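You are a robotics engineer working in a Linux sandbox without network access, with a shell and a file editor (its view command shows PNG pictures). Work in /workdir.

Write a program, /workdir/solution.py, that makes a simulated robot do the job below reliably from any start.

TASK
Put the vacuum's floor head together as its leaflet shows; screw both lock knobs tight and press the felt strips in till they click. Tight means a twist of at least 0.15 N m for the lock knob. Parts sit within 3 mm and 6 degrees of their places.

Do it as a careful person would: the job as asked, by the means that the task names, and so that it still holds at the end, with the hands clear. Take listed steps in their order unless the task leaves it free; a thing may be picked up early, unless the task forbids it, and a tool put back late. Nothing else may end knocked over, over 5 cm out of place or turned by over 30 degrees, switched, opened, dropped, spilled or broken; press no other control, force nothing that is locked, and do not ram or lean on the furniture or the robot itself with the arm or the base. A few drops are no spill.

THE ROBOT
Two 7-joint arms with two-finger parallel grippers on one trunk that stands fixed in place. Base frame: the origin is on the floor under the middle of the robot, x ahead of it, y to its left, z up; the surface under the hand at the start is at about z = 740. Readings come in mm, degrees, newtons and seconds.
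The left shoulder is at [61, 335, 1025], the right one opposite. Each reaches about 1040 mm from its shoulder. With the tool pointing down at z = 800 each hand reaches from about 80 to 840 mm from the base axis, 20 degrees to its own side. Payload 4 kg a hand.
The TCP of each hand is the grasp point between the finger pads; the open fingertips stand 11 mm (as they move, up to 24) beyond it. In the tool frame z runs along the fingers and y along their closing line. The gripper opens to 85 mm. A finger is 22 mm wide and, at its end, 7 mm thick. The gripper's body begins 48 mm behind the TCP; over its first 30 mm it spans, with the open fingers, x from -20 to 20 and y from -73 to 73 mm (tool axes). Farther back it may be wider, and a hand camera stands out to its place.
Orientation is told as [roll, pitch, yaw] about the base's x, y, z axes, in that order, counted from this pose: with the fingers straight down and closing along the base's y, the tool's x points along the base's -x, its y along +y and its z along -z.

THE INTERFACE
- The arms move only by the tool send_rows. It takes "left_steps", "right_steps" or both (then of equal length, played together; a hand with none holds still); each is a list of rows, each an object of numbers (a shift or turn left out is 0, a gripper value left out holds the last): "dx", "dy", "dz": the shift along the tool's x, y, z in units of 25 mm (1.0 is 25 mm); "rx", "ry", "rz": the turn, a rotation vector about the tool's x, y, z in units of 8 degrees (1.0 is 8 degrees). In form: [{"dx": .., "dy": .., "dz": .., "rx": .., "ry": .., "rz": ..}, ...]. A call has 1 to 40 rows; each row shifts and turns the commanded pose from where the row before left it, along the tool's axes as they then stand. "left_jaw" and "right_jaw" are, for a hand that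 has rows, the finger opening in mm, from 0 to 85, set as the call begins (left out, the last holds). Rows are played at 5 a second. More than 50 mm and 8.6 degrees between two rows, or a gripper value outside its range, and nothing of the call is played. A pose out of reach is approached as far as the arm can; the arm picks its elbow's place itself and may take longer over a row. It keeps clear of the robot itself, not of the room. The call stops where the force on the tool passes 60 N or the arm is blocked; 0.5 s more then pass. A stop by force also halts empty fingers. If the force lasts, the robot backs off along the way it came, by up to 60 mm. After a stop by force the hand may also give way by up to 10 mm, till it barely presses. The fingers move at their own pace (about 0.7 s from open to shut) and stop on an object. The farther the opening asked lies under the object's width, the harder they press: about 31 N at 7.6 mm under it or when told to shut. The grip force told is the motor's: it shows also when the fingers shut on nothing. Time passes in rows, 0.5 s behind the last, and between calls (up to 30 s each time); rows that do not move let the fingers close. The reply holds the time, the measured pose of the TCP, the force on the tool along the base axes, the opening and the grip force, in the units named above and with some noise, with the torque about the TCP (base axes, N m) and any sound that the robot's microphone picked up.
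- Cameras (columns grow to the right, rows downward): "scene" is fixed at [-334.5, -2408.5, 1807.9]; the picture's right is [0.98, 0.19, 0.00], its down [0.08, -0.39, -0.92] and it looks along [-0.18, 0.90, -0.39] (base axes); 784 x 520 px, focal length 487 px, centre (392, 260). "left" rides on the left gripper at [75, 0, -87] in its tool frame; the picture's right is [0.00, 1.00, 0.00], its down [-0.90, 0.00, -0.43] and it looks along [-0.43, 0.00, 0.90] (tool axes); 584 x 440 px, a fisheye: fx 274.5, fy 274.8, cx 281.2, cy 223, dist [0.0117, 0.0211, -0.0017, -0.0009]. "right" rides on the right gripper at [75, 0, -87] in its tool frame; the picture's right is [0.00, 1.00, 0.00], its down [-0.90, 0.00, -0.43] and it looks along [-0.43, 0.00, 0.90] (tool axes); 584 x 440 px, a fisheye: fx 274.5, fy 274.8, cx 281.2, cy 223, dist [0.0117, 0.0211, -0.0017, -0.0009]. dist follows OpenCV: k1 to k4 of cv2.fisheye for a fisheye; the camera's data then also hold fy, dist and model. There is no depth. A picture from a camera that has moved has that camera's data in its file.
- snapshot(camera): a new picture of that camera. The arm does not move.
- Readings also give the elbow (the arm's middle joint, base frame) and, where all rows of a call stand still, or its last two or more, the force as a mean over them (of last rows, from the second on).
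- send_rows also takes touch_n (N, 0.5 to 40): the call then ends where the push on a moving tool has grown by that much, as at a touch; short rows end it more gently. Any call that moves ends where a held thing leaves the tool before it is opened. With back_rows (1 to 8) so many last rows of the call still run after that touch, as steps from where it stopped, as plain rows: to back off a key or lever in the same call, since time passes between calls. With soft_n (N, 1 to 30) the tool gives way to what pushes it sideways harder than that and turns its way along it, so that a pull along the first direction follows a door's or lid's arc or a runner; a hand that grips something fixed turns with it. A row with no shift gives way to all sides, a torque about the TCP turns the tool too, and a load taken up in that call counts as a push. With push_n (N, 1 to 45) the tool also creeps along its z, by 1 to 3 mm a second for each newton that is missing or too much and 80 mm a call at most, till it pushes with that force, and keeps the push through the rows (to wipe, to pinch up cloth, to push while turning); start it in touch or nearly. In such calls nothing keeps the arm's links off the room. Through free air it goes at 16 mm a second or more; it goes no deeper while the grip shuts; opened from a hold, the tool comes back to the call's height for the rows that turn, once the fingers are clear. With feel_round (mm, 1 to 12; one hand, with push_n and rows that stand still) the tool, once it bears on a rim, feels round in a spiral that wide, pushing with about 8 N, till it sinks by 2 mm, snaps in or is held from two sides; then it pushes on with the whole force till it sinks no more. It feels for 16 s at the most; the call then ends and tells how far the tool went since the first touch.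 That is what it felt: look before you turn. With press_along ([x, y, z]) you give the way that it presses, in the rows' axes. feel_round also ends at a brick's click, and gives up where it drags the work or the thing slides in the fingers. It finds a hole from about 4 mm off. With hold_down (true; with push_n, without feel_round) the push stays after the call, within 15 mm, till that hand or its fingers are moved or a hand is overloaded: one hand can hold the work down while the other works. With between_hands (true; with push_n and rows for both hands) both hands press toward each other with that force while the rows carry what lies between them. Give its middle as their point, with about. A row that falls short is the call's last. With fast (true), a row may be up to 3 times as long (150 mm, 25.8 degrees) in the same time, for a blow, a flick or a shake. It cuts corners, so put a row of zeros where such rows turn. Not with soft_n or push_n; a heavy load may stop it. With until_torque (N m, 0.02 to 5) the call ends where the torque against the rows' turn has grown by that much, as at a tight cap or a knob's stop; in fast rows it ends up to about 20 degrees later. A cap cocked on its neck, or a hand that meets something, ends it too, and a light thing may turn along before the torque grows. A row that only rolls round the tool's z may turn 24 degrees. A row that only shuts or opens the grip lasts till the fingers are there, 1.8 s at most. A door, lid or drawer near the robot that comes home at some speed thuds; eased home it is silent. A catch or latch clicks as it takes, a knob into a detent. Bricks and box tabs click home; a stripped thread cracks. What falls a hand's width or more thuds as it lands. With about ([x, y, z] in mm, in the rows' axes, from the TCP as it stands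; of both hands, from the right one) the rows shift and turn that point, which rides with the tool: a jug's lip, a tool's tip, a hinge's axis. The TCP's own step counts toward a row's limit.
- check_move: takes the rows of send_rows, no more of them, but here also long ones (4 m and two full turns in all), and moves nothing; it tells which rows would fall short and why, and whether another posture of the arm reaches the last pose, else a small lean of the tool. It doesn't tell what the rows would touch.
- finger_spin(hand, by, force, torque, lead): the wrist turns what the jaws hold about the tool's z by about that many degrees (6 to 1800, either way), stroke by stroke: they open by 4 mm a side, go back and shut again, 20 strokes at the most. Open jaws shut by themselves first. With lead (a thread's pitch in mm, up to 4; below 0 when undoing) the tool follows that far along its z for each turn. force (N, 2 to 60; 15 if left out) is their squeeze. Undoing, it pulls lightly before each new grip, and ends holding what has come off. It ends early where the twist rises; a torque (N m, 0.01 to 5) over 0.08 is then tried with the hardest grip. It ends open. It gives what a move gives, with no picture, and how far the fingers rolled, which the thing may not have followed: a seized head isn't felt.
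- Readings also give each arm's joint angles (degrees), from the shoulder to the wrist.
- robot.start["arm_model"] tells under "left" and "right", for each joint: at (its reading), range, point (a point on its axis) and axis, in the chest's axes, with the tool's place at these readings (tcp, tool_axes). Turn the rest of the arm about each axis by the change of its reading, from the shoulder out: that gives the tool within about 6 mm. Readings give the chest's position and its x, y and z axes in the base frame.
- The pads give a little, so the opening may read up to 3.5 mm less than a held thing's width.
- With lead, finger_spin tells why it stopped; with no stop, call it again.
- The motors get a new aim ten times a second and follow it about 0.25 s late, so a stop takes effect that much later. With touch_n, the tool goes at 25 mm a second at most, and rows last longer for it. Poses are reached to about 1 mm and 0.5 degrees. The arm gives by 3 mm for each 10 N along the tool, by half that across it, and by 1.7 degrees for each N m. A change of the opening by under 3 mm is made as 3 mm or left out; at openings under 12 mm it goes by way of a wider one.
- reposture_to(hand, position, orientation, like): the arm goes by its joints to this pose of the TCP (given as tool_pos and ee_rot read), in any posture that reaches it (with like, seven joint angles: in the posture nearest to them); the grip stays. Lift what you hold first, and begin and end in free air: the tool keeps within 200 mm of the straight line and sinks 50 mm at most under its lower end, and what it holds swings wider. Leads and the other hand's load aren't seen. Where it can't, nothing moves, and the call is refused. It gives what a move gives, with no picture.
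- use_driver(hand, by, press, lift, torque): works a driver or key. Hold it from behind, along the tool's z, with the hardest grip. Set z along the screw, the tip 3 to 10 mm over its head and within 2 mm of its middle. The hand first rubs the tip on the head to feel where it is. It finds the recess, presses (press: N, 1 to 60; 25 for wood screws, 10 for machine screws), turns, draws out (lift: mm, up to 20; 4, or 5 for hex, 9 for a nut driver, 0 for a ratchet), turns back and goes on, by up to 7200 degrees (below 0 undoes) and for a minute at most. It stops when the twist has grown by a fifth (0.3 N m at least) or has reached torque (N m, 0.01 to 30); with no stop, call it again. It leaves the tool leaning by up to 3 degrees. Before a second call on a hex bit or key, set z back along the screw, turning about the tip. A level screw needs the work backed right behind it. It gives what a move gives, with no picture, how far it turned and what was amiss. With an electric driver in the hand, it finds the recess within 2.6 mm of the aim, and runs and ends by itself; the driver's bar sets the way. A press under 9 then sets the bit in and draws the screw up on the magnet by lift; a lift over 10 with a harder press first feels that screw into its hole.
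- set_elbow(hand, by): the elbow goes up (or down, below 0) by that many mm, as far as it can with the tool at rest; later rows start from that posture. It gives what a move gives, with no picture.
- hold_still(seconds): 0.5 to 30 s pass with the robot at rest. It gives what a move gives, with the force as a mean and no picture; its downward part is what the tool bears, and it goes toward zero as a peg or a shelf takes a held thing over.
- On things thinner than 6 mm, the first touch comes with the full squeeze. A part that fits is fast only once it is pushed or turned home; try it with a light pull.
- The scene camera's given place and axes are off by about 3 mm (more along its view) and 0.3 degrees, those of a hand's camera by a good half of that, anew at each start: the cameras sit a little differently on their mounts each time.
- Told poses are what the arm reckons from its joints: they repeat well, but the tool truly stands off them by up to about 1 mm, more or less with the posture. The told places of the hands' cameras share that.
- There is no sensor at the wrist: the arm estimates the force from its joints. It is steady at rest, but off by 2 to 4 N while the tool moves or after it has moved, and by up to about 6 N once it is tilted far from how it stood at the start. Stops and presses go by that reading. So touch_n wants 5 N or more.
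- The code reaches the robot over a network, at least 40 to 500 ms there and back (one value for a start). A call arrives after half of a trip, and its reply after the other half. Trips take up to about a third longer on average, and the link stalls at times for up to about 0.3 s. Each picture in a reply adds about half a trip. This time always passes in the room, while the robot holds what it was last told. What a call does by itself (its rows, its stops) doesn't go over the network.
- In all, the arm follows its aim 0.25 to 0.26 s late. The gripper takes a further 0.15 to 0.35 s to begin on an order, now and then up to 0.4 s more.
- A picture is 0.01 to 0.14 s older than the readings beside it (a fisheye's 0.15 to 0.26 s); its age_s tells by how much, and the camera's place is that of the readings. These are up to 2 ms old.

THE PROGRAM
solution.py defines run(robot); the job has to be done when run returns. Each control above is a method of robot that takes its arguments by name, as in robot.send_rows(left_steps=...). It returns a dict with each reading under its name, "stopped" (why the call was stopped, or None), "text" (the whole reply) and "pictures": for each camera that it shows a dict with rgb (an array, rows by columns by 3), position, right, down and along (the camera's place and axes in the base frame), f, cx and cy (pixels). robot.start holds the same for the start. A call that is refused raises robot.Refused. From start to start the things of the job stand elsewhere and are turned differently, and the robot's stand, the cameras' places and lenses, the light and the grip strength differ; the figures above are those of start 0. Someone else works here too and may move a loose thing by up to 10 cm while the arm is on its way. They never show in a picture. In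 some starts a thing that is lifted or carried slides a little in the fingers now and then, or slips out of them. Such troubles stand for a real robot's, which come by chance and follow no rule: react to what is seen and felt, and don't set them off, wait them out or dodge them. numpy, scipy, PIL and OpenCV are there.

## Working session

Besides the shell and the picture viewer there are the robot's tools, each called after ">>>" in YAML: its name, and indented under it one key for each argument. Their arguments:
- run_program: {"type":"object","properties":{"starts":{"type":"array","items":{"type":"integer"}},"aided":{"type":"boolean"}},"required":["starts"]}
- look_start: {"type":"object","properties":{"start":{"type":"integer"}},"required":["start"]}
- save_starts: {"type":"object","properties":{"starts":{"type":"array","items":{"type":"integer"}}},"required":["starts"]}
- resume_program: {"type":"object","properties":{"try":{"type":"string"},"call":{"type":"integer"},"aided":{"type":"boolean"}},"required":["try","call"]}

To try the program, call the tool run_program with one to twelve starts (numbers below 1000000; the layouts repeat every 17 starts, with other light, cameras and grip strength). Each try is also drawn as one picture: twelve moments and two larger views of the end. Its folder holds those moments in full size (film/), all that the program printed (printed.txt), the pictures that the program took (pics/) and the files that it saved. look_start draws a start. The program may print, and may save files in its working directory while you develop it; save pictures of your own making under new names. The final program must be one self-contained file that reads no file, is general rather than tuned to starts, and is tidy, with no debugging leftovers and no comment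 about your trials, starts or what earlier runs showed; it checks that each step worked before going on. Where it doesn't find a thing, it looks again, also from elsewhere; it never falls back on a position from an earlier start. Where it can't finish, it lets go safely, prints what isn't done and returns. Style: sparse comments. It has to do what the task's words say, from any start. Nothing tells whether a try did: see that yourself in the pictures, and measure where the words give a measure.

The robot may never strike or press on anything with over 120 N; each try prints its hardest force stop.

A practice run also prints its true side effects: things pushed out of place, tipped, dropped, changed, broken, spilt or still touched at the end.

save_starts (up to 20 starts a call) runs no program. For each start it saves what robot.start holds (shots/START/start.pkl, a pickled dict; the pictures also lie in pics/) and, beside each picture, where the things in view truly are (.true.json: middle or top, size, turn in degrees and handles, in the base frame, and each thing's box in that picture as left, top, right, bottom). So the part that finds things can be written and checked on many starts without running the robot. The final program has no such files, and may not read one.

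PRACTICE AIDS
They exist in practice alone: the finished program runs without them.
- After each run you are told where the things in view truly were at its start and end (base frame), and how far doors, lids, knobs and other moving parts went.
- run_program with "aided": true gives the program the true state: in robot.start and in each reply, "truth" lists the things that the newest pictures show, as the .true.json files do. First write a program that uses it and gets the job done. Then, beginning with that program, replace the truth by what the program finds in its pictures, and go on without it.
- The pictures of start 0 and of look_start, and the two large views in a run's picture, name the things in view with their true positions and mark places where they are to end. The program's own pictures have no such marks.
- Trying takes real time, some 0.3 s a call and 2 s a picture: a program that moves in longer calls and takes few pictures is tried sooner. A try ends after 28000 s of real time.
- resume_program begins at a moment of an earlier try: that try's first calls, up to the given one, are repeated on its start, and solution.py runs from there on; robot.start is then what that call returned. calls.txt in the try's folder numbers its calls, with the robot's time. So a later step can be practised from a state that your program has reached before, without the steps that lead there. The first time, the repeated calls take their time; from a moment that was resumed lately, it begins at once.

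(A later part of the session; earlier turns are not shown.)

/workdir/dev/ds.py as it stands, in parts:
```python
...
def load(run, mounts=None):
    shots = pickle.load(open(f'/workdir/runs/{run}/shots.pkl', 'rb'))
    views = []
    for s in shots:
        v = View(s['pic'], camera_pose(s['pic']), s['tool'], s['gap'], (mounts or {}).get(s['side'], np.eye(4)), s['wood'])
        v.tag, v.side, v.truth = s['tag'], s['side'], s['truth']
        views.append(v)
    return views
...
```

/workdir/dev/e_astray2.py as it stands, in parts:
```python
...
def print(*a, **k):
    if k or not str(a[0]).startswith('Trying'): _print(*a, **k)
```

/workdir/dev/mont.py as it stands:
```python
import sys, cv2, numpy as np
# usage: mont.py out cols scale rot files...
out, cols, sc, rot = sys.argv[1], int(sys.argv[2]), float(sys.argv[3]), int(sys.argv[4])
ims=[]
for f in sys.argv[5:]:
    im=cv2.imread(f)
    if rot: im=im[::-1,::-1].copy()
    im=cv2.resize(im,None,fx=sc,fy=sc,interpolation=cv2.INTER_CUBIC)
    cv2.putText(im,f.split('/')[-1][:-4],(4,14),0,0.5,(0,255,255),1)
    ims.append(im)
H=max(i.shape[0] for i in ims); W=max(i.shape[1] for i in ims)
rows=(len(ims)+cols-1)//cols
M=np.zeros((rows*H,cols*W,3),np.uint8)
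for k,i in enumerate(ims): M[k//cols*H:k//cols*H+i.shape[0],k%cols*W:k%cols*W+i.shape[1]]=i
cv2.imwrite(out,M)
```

View /workdir/dev/m.png

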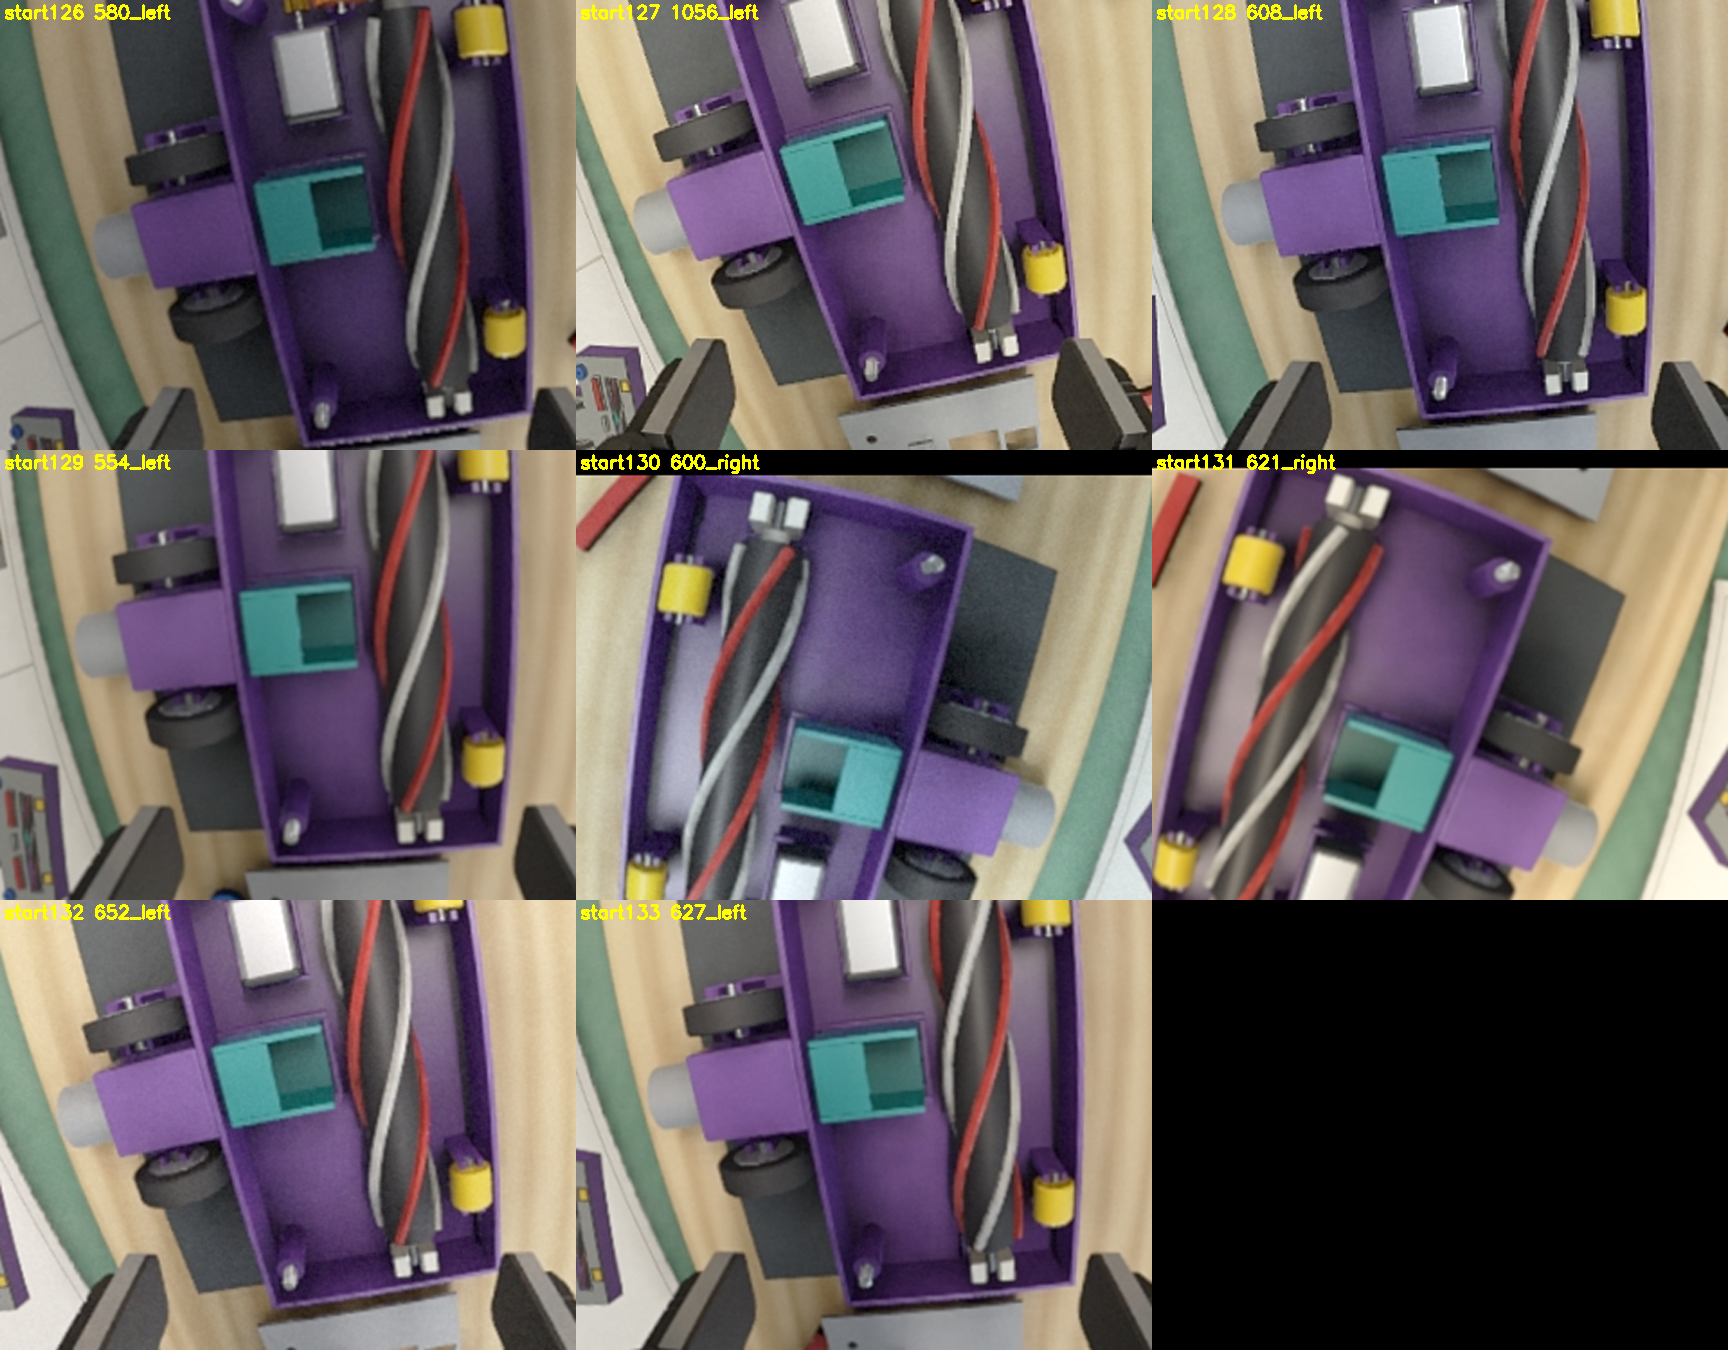

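```bash
cd /workdir/dev; cat > openshell.py <<'E'
"""the gear end of the open shell in the last near picture of each try, seen from above"""
import sys, glob, os, json, cv2, numpy as np
tiles=[]
for d in sorted(glob.glob(f'../runs/{sys.argv[1]}_start*')):
    fs=sorted((f for f in glob.glob(d+'/pics/*.png') if '/000_' not in f),key=lambda f:int(os.path.basename(f).split('_')[0]))
    best=None
    for f in fs:
        im=cv2.imread(f); h=cv2.cvtColor(im,cv2.COLOR_BGR2HSV)
        p=(h[...,0]>120)&(h[...,0]<150)&(h[...,1]>110)&(h[...,2]>25)
        j=json.load(open(f[:-4]+'.json'))
        if p.sum()>14000 and j['position'][2]>985 and j['down'][1]>0.5:
            ys,xs=np.nonzero(p)
            if abs(xs.mean()-285)<50: best=f,im,int(np.median(xs)),int(np.median(ys))
    f,im,x,y=best
    c=cv2.copyMakeBorder(im,0,0,160,160,cv2.BORDER_CONSTANT)[0:330,x+20:x+300]
    c=cv2.resize(np.uint8(255*(c/255)**0.7),None,fx=1.6,fy=1.6,interpolation=cv2.INTER_CUBIC)
    cv2.putText(c,d.split('_')[-1]+' '+os.path.basename(f)[:-4],(4,18),0,0.6,(0,255,255),2); tiles.append(c)
while len(tiles)%4: tiles.append(tiles[0]*0)
cv2.imwrite('m.png',np.vstack([np.hstack(tiles[k:k+4]) for k in range(0,len(tiles),4)]))
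E
python3 openshell.py 028
```

```text
Traceback (most recent call last):
  File "/workdir/dev/openshell.py", line 14, in <module>
    f,im,x,y=best
    ^^^^^^^^
TypeError: cannot unpack non-iterable NoneType object
```

View /workdir/dev/m.png

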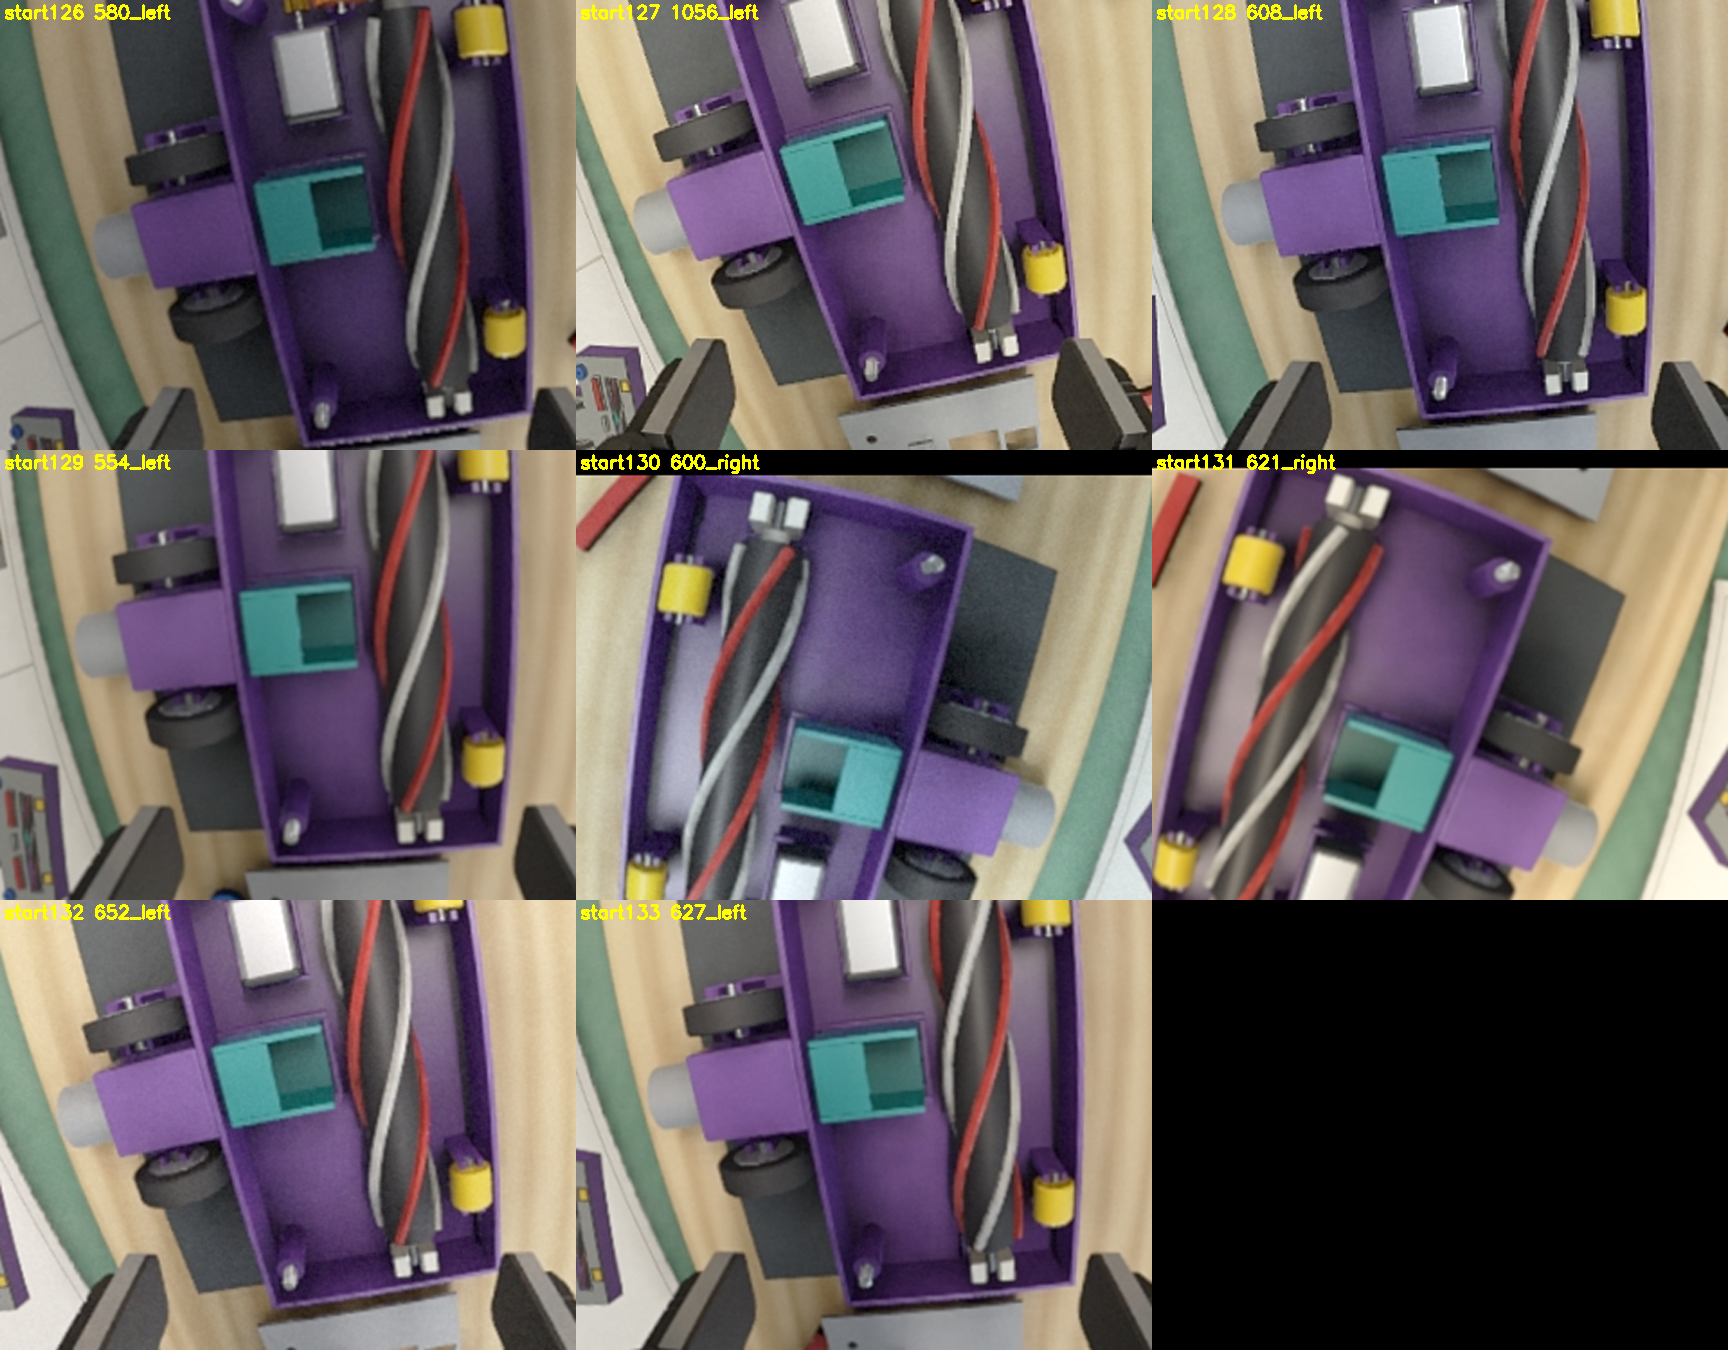

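```bash
cd /workdir/dev; sed -i "s/if p.sum()>14000 and j\['position'\]\[2\]>985 and j\['down'\]\[1\]>0.5:/if p.sum()>11000 and j['position'][2]>960 and j['down'][1]>0.3:/; s/abs(xs.mean()-285)<50/abs(xs.mean()-285)<60/" openshell.py; rm -f m.png; python3 openshell.py 028 && ls -la m.png
```

```text
-rw-r--r-- 1 agent agent 2847181 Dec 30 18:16 m.png
```

View /workdir/dev/m.png

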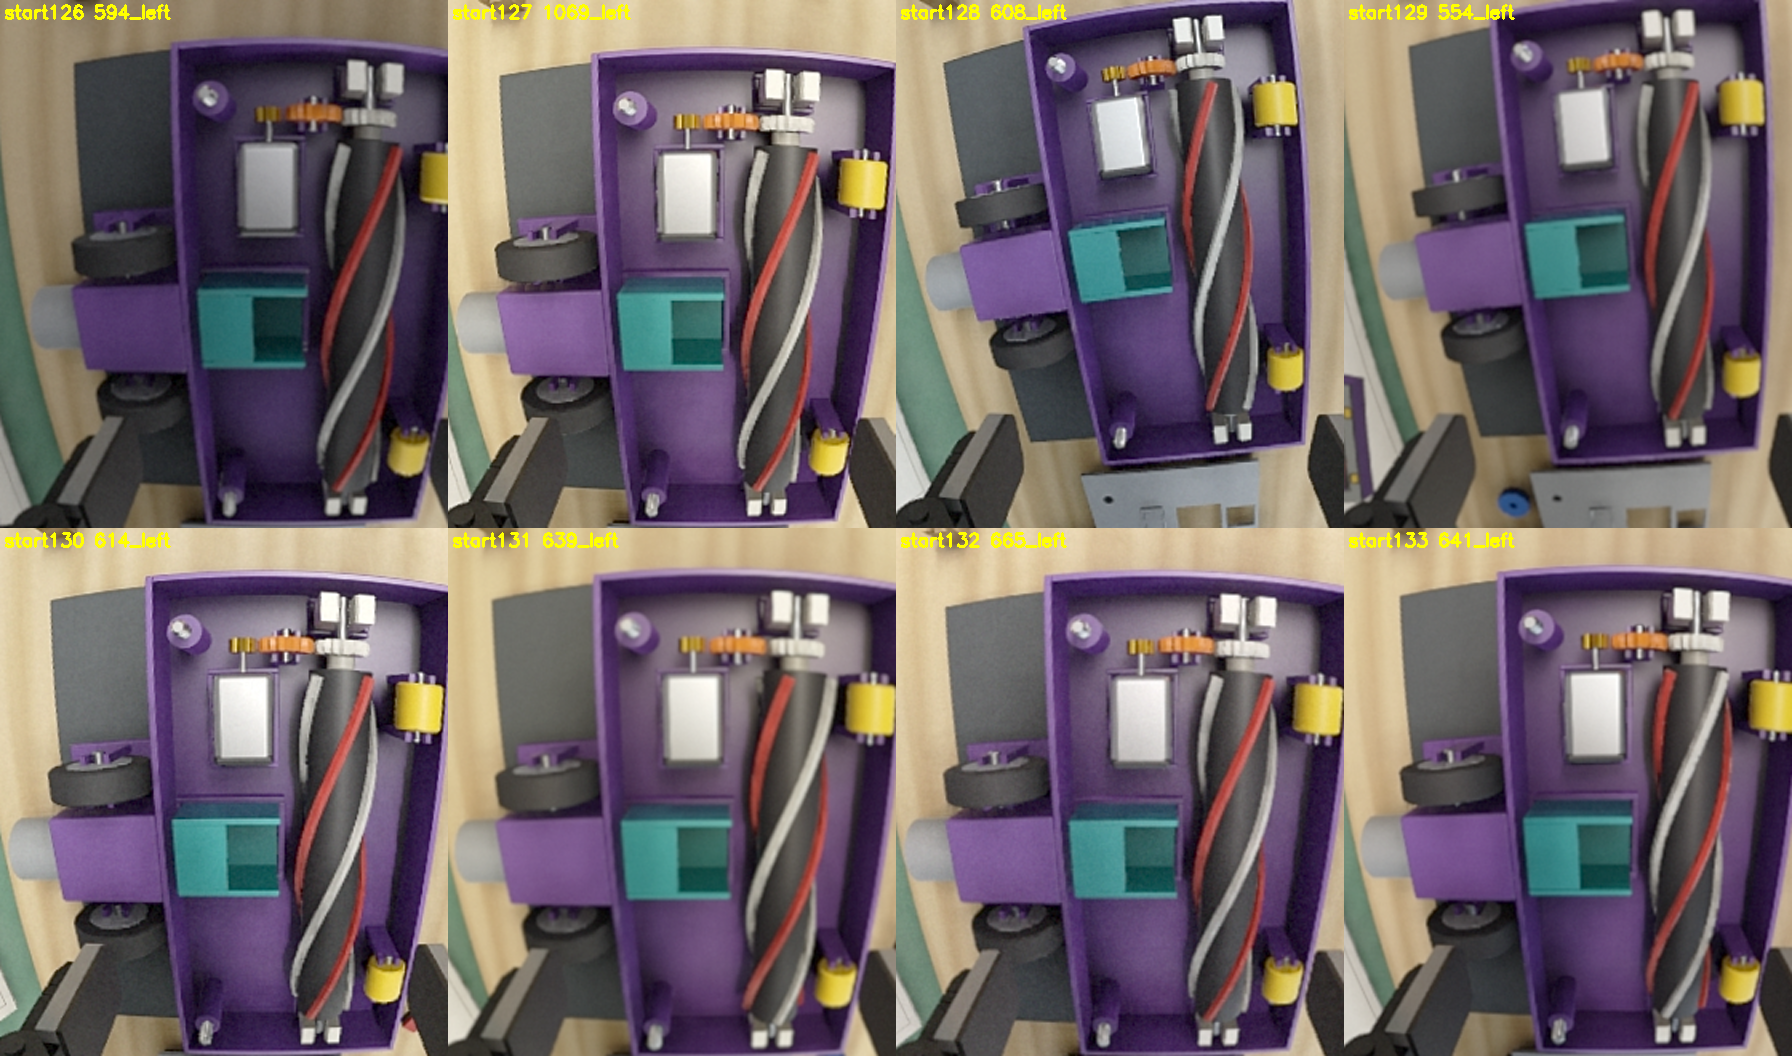

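>>> run_program:
  starts: [134,135,136,137,138,139,140,141,142]

```text
start 134: the program ran to its end; ended at 1753 s after 861 calls; force stops 0; side effects: none; picture: runs/029_start134/film.png
truly, at the start (base frame, mm): bearing block middle [421.0, 376.0, 766.0], turned 171.0 degrees; front roller middle [382.0, -135.0, 769.0], turned -90.0 degrees; rear wheel middle [462.0, -135.0, 776.0], turned -90.0 degrees; bearing block middle [373.0, -9.0, 766.0], turned -72.0 degrees; front roller middle [382.0, -200.0, 769.0], turned -90.0 degrees; rear wheel middle [462.0, -200.0, 776.0], turned -90.0 degrees; brush motor middle [360.0, -367.0, 754.0], turned -16.0 degrees; idler gear middle [382.0, -270.0, 769.0], turned -90.0 degrees; brush roll middle [617.0, -218.0, 773.0], turned -90.0 degrees; suction throat middle [395.0, 153.0, 766.0], turned -157.0 degrees; sole plate middle [551.0, 338.0, 769.0], turned -90.0 degrees; lock knob middle [332.0, 40.0, 751.0], turned 16.0 degrees; felt strip middle [380.0, 430.0, 754.0], turned 125.0 degrees; lock knob middle [330.0, -119.0, 748.0], turned 166.0 degrees; felt strip middle [427.0, 256.0, 754.0], turned -57.0 degrees; floor head shell middle [540.0, 60.0, 778.0], turned -90.0 degrees
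truly, at the end (base frame, mm): bearing block middle [481.0, 168.0, 772.0], turned 90.0 degrees; front roller middle [448.0, 128.0, 788.0], turned -90.0 degrees; rear wheel middle [588.0, 96.0, 786.0], turned -90.0 degrees; front roller middle [448.0, -12.0, 788.0], turned -90.0 degrees; rear wheel middle [589.0, 20.0, 786.0], turned -90.0 degrees; brush roll middle [481.0, 58.0, 778.0], turned -90.0 degrees; suction throat middle [531.0, 58.0, 772.0], turned -90.0 degrees; sole plate middle [525.0, 58.0, 797.0], turned -90.0 degrees; lock knob middle [546.0, 158.0, 801.0], turned 175.0 degrees; felt strip middle [515.0, 116.0, 800.0], turned -90.0 degrees; lock knob middle [546.0, -42.0, 801.0], turned 1.0 degrees; felt strip middle [515.0, 0.0, 800.0], turned -90.0 degrees; new impeller middle [589.0, -720.0, 752.0], turned -90.0 degrees

start 135: the program ran to its end; ended at 2065 s after 970 calls; force stops 0; side effects: head lock1 on the floor; picture: runs/029_start135/film.png
truly, at the start (base frame, mm): bearing block middle [288.0, -96.0, 766.0], turned 101.0 degrees; front roller middle [282.0, -135.0, 769.0], turned -90.0 degrees; rear wheel middle [362.0, -135.0, 776.0], turned -90.0 degrees; bearing block middle [273.0, 28.0, 766.0], turned 104.0 degrees; front roller middle [282.0, -200.0, 769.0], turned -90.0 degrees; rear wheel middle [362.0, -200.0, 776.0], turned -90.0 degrees; brush motor middle [344.0, -246.0, 759.0], turned 10.0 degrees; idler gear middle [282.0, -270.0, 769.0], turned -90.0 degrees; brush roll middle [517.0, -218.0, 773.0], turned -90.0 degrees; suction throat middle [447.0, -221.0, 766.0], turned 163.0 degrees; sole plate middle [451.0, 338.0, 769.0], turned -90.0 degrees; lock knob middle [243.0, -93.0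, 755.0], turned 1.0 degrees; felt strip middle [218.0, 181.0, 746.0], turned -68.0 degrees; lock knob middle [233.0, -349.0, 751.0], turned 135.0 degrees; felt strip middle [333.0, 446.0, 754.0], turned -60.0 degrees; floor head shell middle [440.0, 60.0, 778.0], turned -90.0 degrees
truly, at the end (base frame, mm): front roller middle [349.0, 129.0, 788.0], turned -90.0 degrees; rear wheel middle [488.0, 98.0, 786.0], turned -90.0 degrees; front roller middle [349.0, -10.0, 788.0], turned -90.0 degrees; rear wheel middle [489.0, 22.0, 786.0], turned -90.0 degrees; idler gear middle [405.0, -34.0, 778.0], turned -90.0 degrees; brush roll middle [380.0, 60.0, 778.0], turned -90.0 degrees; suction throat middle [432.0, 61.0, 772.0], turned -90.0 degrees; sole plate middle [425.0, 61.0, 797.0], turned -90.0 degrees; lock knob middle [243.0, -93.0, 755.0], turned 1.0 degrees; felt strip middle [218.0, 181.0, 746.0], turned -68.0 degrees; felt strip middle [333.0, 446.0, 754.0], turned -60.0 degrees; new impeller middle [489.0, -720.0, 752.0], turned -90.0 degrees
Trying again: the right hand did not get there: stopped in row 7 (right hand): the held thing left the tool; the commanded pose is now the measured one
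Trying again: the right hand did not get there: stopped in row 8 (right hand): the held thing left the tool; the commanded pose is now the measured one
Trying again: the lock knob was not found
Trying again: the lock knob was not found
Trying again: the lock knob was not found
Trying again: the lock knob was not found
Trying again: the lock knob was not found
Stopped: the lock knob could not be put in. Not done: lock knob, lock knob, felt strip, felt strip

start 136: the program ran to its end; ended at 2106 s after 976 calls; force stops 0; side effects: none; picture: runs/029_start136/film.png
truly, at the start (base frame, mm): bearing block middle [322.0, 8.0, 766.0], turned -64.0 degrees; front roller middle [332.0, -85.0, 769.0], turned -90.0 degrees; rear wheel middle [412.0, -85.0, 776.0], turned -90.0 degrees; bearing block middle [319.0, -46.0, 766.0], turned 61.0 degrees; front roller middle [332.0, -150.0, 769.0], turned -90.0 degrees; rear wheel middle [412.0, -150.0, 776.0], turned -90.0 degrees; brush motor middle [464.0, -321.0, 754.0], turned -49.0 degrees; idler gear middle [332.0, -220.0, 769.0], turned -90.0 degrees; brush roll middle [567.0, -168.0, 773.0], turned -90.0 degrees; suction throat middle [349.0, -281.0, 766.0], turned 47.0 degrees; sole plate middle [501.0, 388.0, 769.0], turned -90.0 degrees; lock knob middle [476.0, -133.0, 755.0], turned 81.0 degrees; felt strip middle [283.0, 323.0, 752.0], turned -33.0 degrees; lock knob middle [280.0, -162.0, 748.0], turned 38.0 degrees; felt strip middle [362.0, 484.0, 754.0], turned -18.0 degrees; floor head shell middle [490.0, 110.0, 778.0], turned -90.0 degrees
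truly, at the end (base frame, mm): bearing block middle [430.0, 221.0, 772.0], turned -90.0 degrees; front roller middle [399.0, 180.0, 788.0], turned -90.0 degrees; rear wheel middle [539.0, 149.0, 786.0], turned -90.0 degrees; front roller middle [400.0, 40.0, 788.0], turned -90.0 degrees; rear wheel middle [539.0, 74.0, 786.0], turned -90.0 degrees; brush roll middle [431.0, 112.0, 778.0], turned -90.0 degrees; sole plate middle [477.0, 111.0, 797.0], turned -90.0 degrees; lock knob middle [497.0, 211.0, 801.0], turned -158.0 degrees; felt strip middle [467.0, 53.0, 800.0], turned -90.0 degrees; lock knob middle [498.0, 11.0, 801.0], turned 61.0 degrees; felt strip middle [466.0, 169.0, 800.0], turned -90.0 degrees; new impeller middle [539.0, -670.0, 752.0], turned -90.0 degrees
Trying again: the right hand did not get there: stopped in row 6 (right hand): the held thing left the tool; the commanded pose is now the measured one
Trying again: the left hand did not get there: stopped in row 4 (left hand): the held thing left the tool; the commanded pose is now the measured one

start 137: the program ran to its end; ended at 2177 s after 927 calls; force stops 0; side effects: none; picture: runs/029_start137/film.png
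truly, at the start (base frame, mm): bearing block middle [401.0, 91.0, 746.0], turned -168.0 degrees; front roller middle [482.0, -135.0, 769.0], turned -90.0 degrees; rear wheel middle [562.0, -135.0, 776.0], turned -90.0 degrees; bearing block middle [457.0, -32.0, 766.0], turned 121.0 degrees; front roller middle [482.0, -200.0, 769.0], turned -90.0 degrees; rear wheel middle [562.0, -200.0, 776.0], turned -90.0 degrees; brush motor middle [458.0, -322.0, 759.0], turned 15.0 degrees; idler gear middle [482.0, -270.0, 769.0], turned -90.0 degrees; brush roll middle [717.0, -218.0, 773.0], turned -90.0 degrees; suction throat middle [795.0, -277.0, 762.0], turned 5.0 degrees; sole plate middle [651.0, 338.0, 769.0], turned -90.0 degrees; lock knob middle [449.0, 17.0, 755.0], turned -64.0 degrees; felt strip middle [429.0, 363.0, 751.0], turned -144.0 degrees; lock knob middle [630.0, -238.0, 755.0], turned -53.0 degrees; felt strip middle [464.0, 184.0, 754.0], turned -109.0 degrees; floor head shell middle [640.0, 60.0, 778.0], turned -90.0 degrees
truly, at the end (base frame, mm): front roller middle [548.0, 127.0, 788.0], turned -90.0 degrees; rear wheel middle [688.0, 96.0, 786.0], turned -90.0 degrees; front roller middle [549.0, -13.0, 788.0], turned -90.0 degrees; rear wheel middle [689.0, 19.0, 786.0], turned -90.0 degrees; brush roll middle [582.0, 59.0, 778.0], turned -90.0 degrees; suction throat middle [632.0, 58.0, 772.0], turned -90.0 degrees; sole plate middle [626.0, 57.0, 797.0], turned -90.0 degrees; lock knob middle [647.0, 158.0, 801.0], turned -112.0 degrees; felt strip middle [616.0, 115.0, 800.0], turned -90.0 degrees; lock knob middle [647.0, -42.0, 801.0], turned -137.0 degrees; felt strip middle [616.0, -1.0, 800.0], turned 90.0 degrees
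Trying again: the left hand did not get there: stopped in row 9 (left hand): the held thing left the tool; the commanded pose is now the measured one

start 138: the program ran to its end; ended at 1664 s after 819 calls; force stops 0; side effects: none; picture: runs/029_start138/film.png
truly, at the start (base frame, mm): bearing block middle [376.0, 170.0, 757.0], turned 38.0 degrees; front roller middle [432.0, -135.0, 769.0], turned -90.0 degrees; rear wheel middle [512.0, -135.0, 776.0], turned -90.0 degrees; bearing block middle [358.0, 71.0, 746.0], turned 117.0 degrees; front roller middle [432.0, -200.0, 769.0], turned -90.0 degrees; rear wheel middle [512.0, -200.0, 776.0], turned -90.0 degrees; brush motor middle [598.0, -309.0, 759.0], turned -168.0 degrees; idler gear middle [432.0, -270.0, 769.0], turned -90.0 degrees; brush roll middle [667.0, -218.0, 773.0], turned -90.0 degrees; suction throat middle [396.0, -330.0, 766.0], turned -134.0 degrees; sole plate middle [601.0, 338.0, 769.0], turned -90.0 degrees; lock knob middle [416.0, -37.0, 755.0], turned -40.0 degrees; felt strip middle [416.0, 277.0, 754.0], turned 71.0 degrees; lock knob middle [396.0, -90.0, 755.0], turned -104.0 degrees; felt strip middle [674.0, 260.0, 754.0], turned -99.0 degrees; floor head shell middle [590.0, 60.0, 778.0], turned -90.0 degrees
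truly, at the end (base frame, mm): bearing block middle [530.0, 170.0, 772.0], turned -90.0 degrees; front roller middle [498.0, 129.0, 788.0], turned -89.0 degrees; rear wheel middle [638.0, 98.0, 786.0], turned -90.0 degrees; front roller middle [499.0, -11.0, 788.0], turned -90.0 degrees; rear wheel middle [639.0, 22.0, 786.0], turned -90.0 degrees; brush roll middle [531.0, 60.0, 778.0], turned -90.0 degrees; suction throat middle [582.0, 60.0, 772.0], turned -90.0 degrees; sole plate middle [575.0, 59.0, 797.0], turned -90.0 degrees; lock knob middle [596.0, 160.0, 801.0], turned -93.0 degrees; felt strip middle [565.0, 117.0, 800.0], turned 91.0 degrees; lock knob middle [597.0, -40.0, 801.0], turned 10.0 degrees; felt strip middle [566.0, 1.0, 800.0], turned 91.0 degrees

start 139: the program ran to its end; ended at 1630 s after 837 calls; force stops 0; side effects: none; picture: runs/029_start139/film.png
truly, at the start (base frame, mm): bearing block middle [305.0, 96.0, 766.0], turned 103.0 degrees; front roller middle [332.0, -185.0, 769.0], turned -90.0 degrees; rear wheel middle [412.0, -185.0, 776.0], turned -90.0 degrees; bearing block middle [340.0, -10.0, 766.0], turned -134.0 degrees; front roller middle [332.0, -250.0, 769.0], turned -90.0 degrees; rear wheel middle [412.0, -250.0, 776.0], turned -90.0 degrees; brush motor middle [312.0, -131.0, 759.0], turned -157.0 degrees; idler gear middle [332.0, -320.0, 769.0], turned -90.0 degrees; brush roll middle [567.0, -268.0, 773.0], turned -90.0 degrees; suction throat middle [496.0, -290.0, 766.0], turned -114.0 degrees; sole plate middle [501.0, 288.0, 769.0], turned -90.0 degrees; lock knob middle [283.0, -193.0, 752.0], turned -24.0 degrees; felt strip middle [392.0, 276.0, 754.0], turned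 -61.0 degrees; lock knob middle [323.0, -382.0, 755.0], turned -47.0 degrees; felt strip middle [398.0, 381.0, 754.0], turned 75.0 degrees; floor head shell middle [490.0, 10.0, 778.0], turned -90.0 degrees
truly, at the end (base frame, mm): front roller middle [400.0, 84.0, 788.0], turned -91.0 degrees; rear wheel middle [539.0, 51.0, 786.0], turned -91.0 degrees; front roller middle [398.0, -57.0, 788.0], turned -90.0 degrees; rear wheel middle [539.0, -26.0, 786.0], turned -91.0 degrees; brush roll middle [431.0, 14.0, 778.0], turned -91.0 degrees; sole plate middle [477.0, 12.0, 797.0], turned -91.0 degrees; lock knob middle [498.0, 113.0, 801.0], turned -4.0 degrees; felt strip middle [466.0, -46.0, 800.0], turned -91.0 degrees; lock knob middle [496.0, -87.0, 801.0], turned -142.0 degrees; felt strip middle [467.0, 70.0, 800.0], turned 90.0 degrees; new impeller middle [539.0, -770.0, 752.0], turned -90.0 degrees

start 140: the program ran to its end; ended at 1923 s after 904 calls; force stops 0; side effects: none; picture: runs/029_start140/film.png
truly, at the start (base frame, mm): bearing block middle [326.0, 136.0, 757.0], turned -131.0 degrees; front roller middle [382.0, -185.0, 769.0], turned -90.0 degrees; rear wheel middle [462.0, -185.0, 776.0], turned -90.0 degrees; bearing block middle [376.0, 91.0, 766.0], turned 41.0 degrees; front roller middle [382.0, -250.0, 769.0], turned -90.0 degrees; rear wheel middle [462.0, -250.0, 776.0], turned -90.0 degrees; brush motor middle [377.0, -18.0, 759.0], turned -47.0 degrees; idler gear middle [382.0, -320.0, 769.0], turned -90.0 degrees; brush roll middle [617.0, -268.0, 773.0], turned -90.0 degrees; suction throat middle [557.0, -232.0, 766.0], turned 90.0 degrees; sole plate middle [551.0, 288.0, 769.0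], turned -90.0 degrees; lock knob middle [323.0, 75.0, 746.0], turned -106.0 degrees; felt strip middle [424.0, 269.0, 754.0], turned -179.0 degrees; lock knob middle [540.0, -173.0, 755.0], turned -156.0 degrees; felt strip middle [479.0, 213.0, 754.0], turned -8.0 degrees; floor head shell middle [540.0, 10.0, 778.0], turned -90.0 degrees
truly, at the end (base frame, mm): bearing block middle [481.0, 122.0, 772.0], turned -91.0 degrees; front roller middle [449.0, 83.0, 788.0], turned -90.0 degrees; rear wheel middle [588.0, 50.0, 786.0], turned -91.0 degrees; front roller middle [447.0, -57.0, 788.0], turned -91.0 degrees; rear wheel middle [587.0, -26.0, 786.0], turned -91.0 degrees; brush roll middle [480.0, 13.0, 778.0], turned -91.0 degrees; suction throat middle [531.0, 13.0, 772.0], turned -91.0 degrees; sole plate middle [526.0, 12.0, 797.0], turned -91.0 degrees; lock knob middle [547.0, 112.0, 801.0], turned -71.0 degrees; felt strip middle [516.0, 70.0, 800.0], turned 90.0 degrees; lock knob middle [545.0, -88.0, 801.0], turned 153.0 degrees; felt strip middle [515.0, -46.0, 800.0], turned -91.0 degrees
Trying again: the right hand did not get there: stopped in row 9 (right hand): the held thing left the tool; the commanded pose is now the measured one

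start 141: the program ran to its end; ended at 1565 s after 801 calls; force stops 0; side effects: none; picture: runs/029_start141/film.png
truly, at the start (base frame, mm): bearing block middle [419.0, 192.0, 766.0], turned -153.0 degrees; front roller middle [432.0, -35.0, 769.0], turned -90.0 degrees; rear wheel middle [512.0, -35.0, 776.0], turned -90.0 degrees; bearing block middle [482.0, 465.0, 766.0], turned -121.0 degrees; front roller middle [432.0, -100.0, 769.0], turned -90.0 degrees; rear wheel middle [512.0, -100.0, 776.0], turned -90.0 degrees; brush motor middle [422.0, -222.0, 759.0], turned -102.0 degrees; idler gear middle [432.0, -170.0, 769.0], turned -90.0 degrees; brush roll middle [667.0, -118.0, 773.0], turned -90.0 degrees; suction throat middle [513.0, -208.0, 766.0], turned 58.0 degrees; sole plate middle [601.0, 438.0, 769.0], turned -90.0 degrees; lock knob middle [655.0, 313.0, 755.0], turned 82.0 degrees; felt strip middle [386.0, 348.0, 753.0], turned 17.0 degrees; lock knob middle [420.0, 272.0, 755.0], turned -4.0 degrees; felt strip middle [409.0, 490.0, 754.0], turned 88.0 degrees; floor head shell middle [590.0, 160.0, 778.0], turned -90.0 degrees
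truly, at the end (base frame, mm): front roller middle [500.0, 234.0, 788.0], turned -90.0 degrees; rear wheel middle [639.0, 203.0, 786.0], turned -90.0 degrees; bearing block middle [531.0, 274.0, 772.0], turned -90.0 degrees; front roller middle [500.0, 94.0, 788.0], turned -90.0 degrees; rear wheel middle [640.0, 127.0, 786.0], turned -90.0 degrees; brush roll middle [531.0, 165.0, 778.0], turned -90.0 degrees; suction throat middle [582.0, 164.0, 772.0], turned -90.0 degrees; sole plate middle [577.0, 165.0, 797.0], turned -90.0 degrees; lock knob middle [597.0, 265.0, 801.0], turned 118.0 degrees; felt strip middle [567.0, 107.0, 800.0], turned 90.0 degrees; lock knob middle [598.0, 65.0, 801.0], turned 138.0 degrees; felt strip middle [567.0, 223.0, 800.0], turned 90.0 degrees

start 142: the program ran to its end; ended at 2165 s after 912 calls; force stops 0; side effects: none; picture: runs/029_start142/film.png
truly, at the start (base frame, mm): bearing block middle [276.0, 231.0, 757.0], turned 73.0 degrees; front roller middle [332.0, -185.0, 769.0], turned -90.0 degrees; rear wheel middle [412.0, -185.0, 776.0], turned -90.0 degrees; bearing block middle [298.0, 192.0, 766.0], turned 64.0 degrees; front roller middle [332.0, -250.0, 769.0], turned -90.0 degrees; rear wheel middle [412.0, -250.0, 776.0], turned -90.0 degrees; brush motor middle [484.0, -276.0, 759.0], turned -18.0 degrees; idler gear middle [332.0, -320.0, 769.0], turned -90.0 degrees; brush roll middle [567.0, -268.0, 773.0], turned -90.0 degrees; suction throat middle [647.0, -333.0, 763.0], turned 22.0 degrees; sole plate middle [501.0, 288.0, 769.0], turned -90.0 degrees; lock knob middle [458.0, 238.0, 755.0], turned 164.0 degrees; felt strip middle [351.0, 233.0, 754.0], turned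 -109.0 degrees; lock knob middle [298.0, -80.0, 755.0], turned 111.0 degrees; felt strip middle [273.0, 391.0, 746.0], turned -89.0 degrees; floor head shell middle [490.0, 10.0, 778.0], turned -90.0 degrees
truly, at the end (base frame, mm): bearing block middle [429.0, 123.0, 772.0], turned 90.0 degrees; front roller middle [398.0, 83.0, 788.0], turned -90.0 degrees; rear wheel middle [538.0, 52.0, 786.0], turned -90.0 degrees; front roller middle [399.0, -58.0, 788.0], turned -90.0 degrees; rear wheel middle [538.0, -24.0, 786.0], turned -89.0 degrees; brush roll middle [429.0, 13.0, 778.0], turned -90.0 degrees; sole plate middle [476.0, 14.0, 797.0], turned -90.0 degrees; lock knob middle [495.0, 114.0, 801.0], turned 172.0 degrees; felt strip middle [466.0, -44.0, 800.0], turned 90.0 degrees; lock knob middle [497.0, -86.0, 801.0], turned 104.0 degrees; felt strip middle [465.0, 72.0, 800.0], turned -90.0 degrees; new impeller middle [539.0, -770.0, 752.0], turned -90.0 degrees
Trying again: the right hand did not get there: stopped in row 3 (right hand): the held thing left the tool; the commanded pose is now the measured one
```

```bash
cd /workdir/runs/029_start135; cmp /workdir/solution.py /workdir/dev/final_v028.py && echo same; python3 - <<'E'
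import glob,os,json
fs=sorted((f for f in glob.glob('pics/*.json') if '/000_' not in f),key=lambda f:int(os.path.basename(f).split('_')[0]))
for f in fs:
    n=int(os.path.basename(f).split('_')[0])
    if 640<n<790:
        j=json.load(open(f)); print(os.path.basename(f)[:-5],j['position'],j['along'])
E
```

```text
same
643_left [439.6, 263.3, 920.2] [-0.0007, 0.426, -0.9047]
652_left [440.2, 264.1, 881.8] [0.0006, 0.4266, -0.9044]
657_left [414.5, -14.3, 937.1] [-0.0009, 0.4286, -0.9035]
669_left [415.3, -14.7, 938.9] [-0.0041, 0.4355, -0.9002]
675_right [300.2, -409.4, 911.8] [-0.4255, 0.4046, -0.8094]
679_right [308.0, -299.9, 911.7] [-0.4809, -0.3371, -0.8093]
683_right [219.6, -380.5, 941.1] [0.1264, 0.2057, -0.9704]
688_right [346.4, -363.1, 893.3] [-0.667, 0.066, -0.7422]
697_right [332.0, -356.1, 839.2] [-0.6666, 0.0649, -0.7427]
707_right [352.7, -321.9, 1001.3] [-0.4301, -0.023, -0.9025]
711_right [265.3, -378.6, 1001.5] [0.1976, 0.3803, -0.9035]
715_right [261.0, -274.9, 1002.0] [0.2293, -0.3618, -0.9036]
720_left [339.2, 98.1, 1029.1] [-0.3462, 0.2497, -0.9043]
725_left [347.1, 367.8, 1028.7] [-0.4267, -0.0798, -0.9008]
729_left [546.5, 365.9, 1029.1] [-0.4239, -0.0632, -0.9035]
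733_left [485.5, 329.5, 1029.4] [0.2599, 0.344, -0.9023]
737_left [286.9, 328.7, 1028.5] [0.2466, 0.3547, -0.9019]
741_left [270.3, 114.8, 1029.0] [0.4246, 0.0675, -0.9028]
746_right [334.0, 27.1, 1028.7] [-0.2845, -0.3188, -0.9041]
750_right [345.4, -230.9, 1028.3] [-0.4137, -0.1151, -0.9031]
754_right [547.0, -236.6, 1027.7] [-0.4304, -0.0532, -0.9011]
758_right [478.2, -217.1, 1028.0] [0.3364, -0.2685, -0.9026]
762_right [275.0, -222.5, 1027.8] [0.377, -0.2103, -0.902]
767_right [271.0, -3.5, 1028.0] [0.4307, 0.023, -0.9023]
773_right [261.0, -275.1, 1001.5] [0.2304, -0.3661, -0.9016]
777_right [354.1, -323.1, 1001.2] [-0.431, -0.0223, -0.902]
781_right [265.9, -379.4, 1001.6] [0.1952, 0.3801, -0.9041]
787_left [305.2, 159.4, 1029.1] [0.0267, -0.4296, -0.9026]
```

```bash
cd /workdir/runs/029_start135/pics; python3 /workdir/dev/mont.py /workdir/dev/m.png 4 0.8 0 675_right.png 679_right.png 683_right.png 688_right.png 697_right.png 707_right.png 711_right.png 715_right.png
```

```text
(no output)
```

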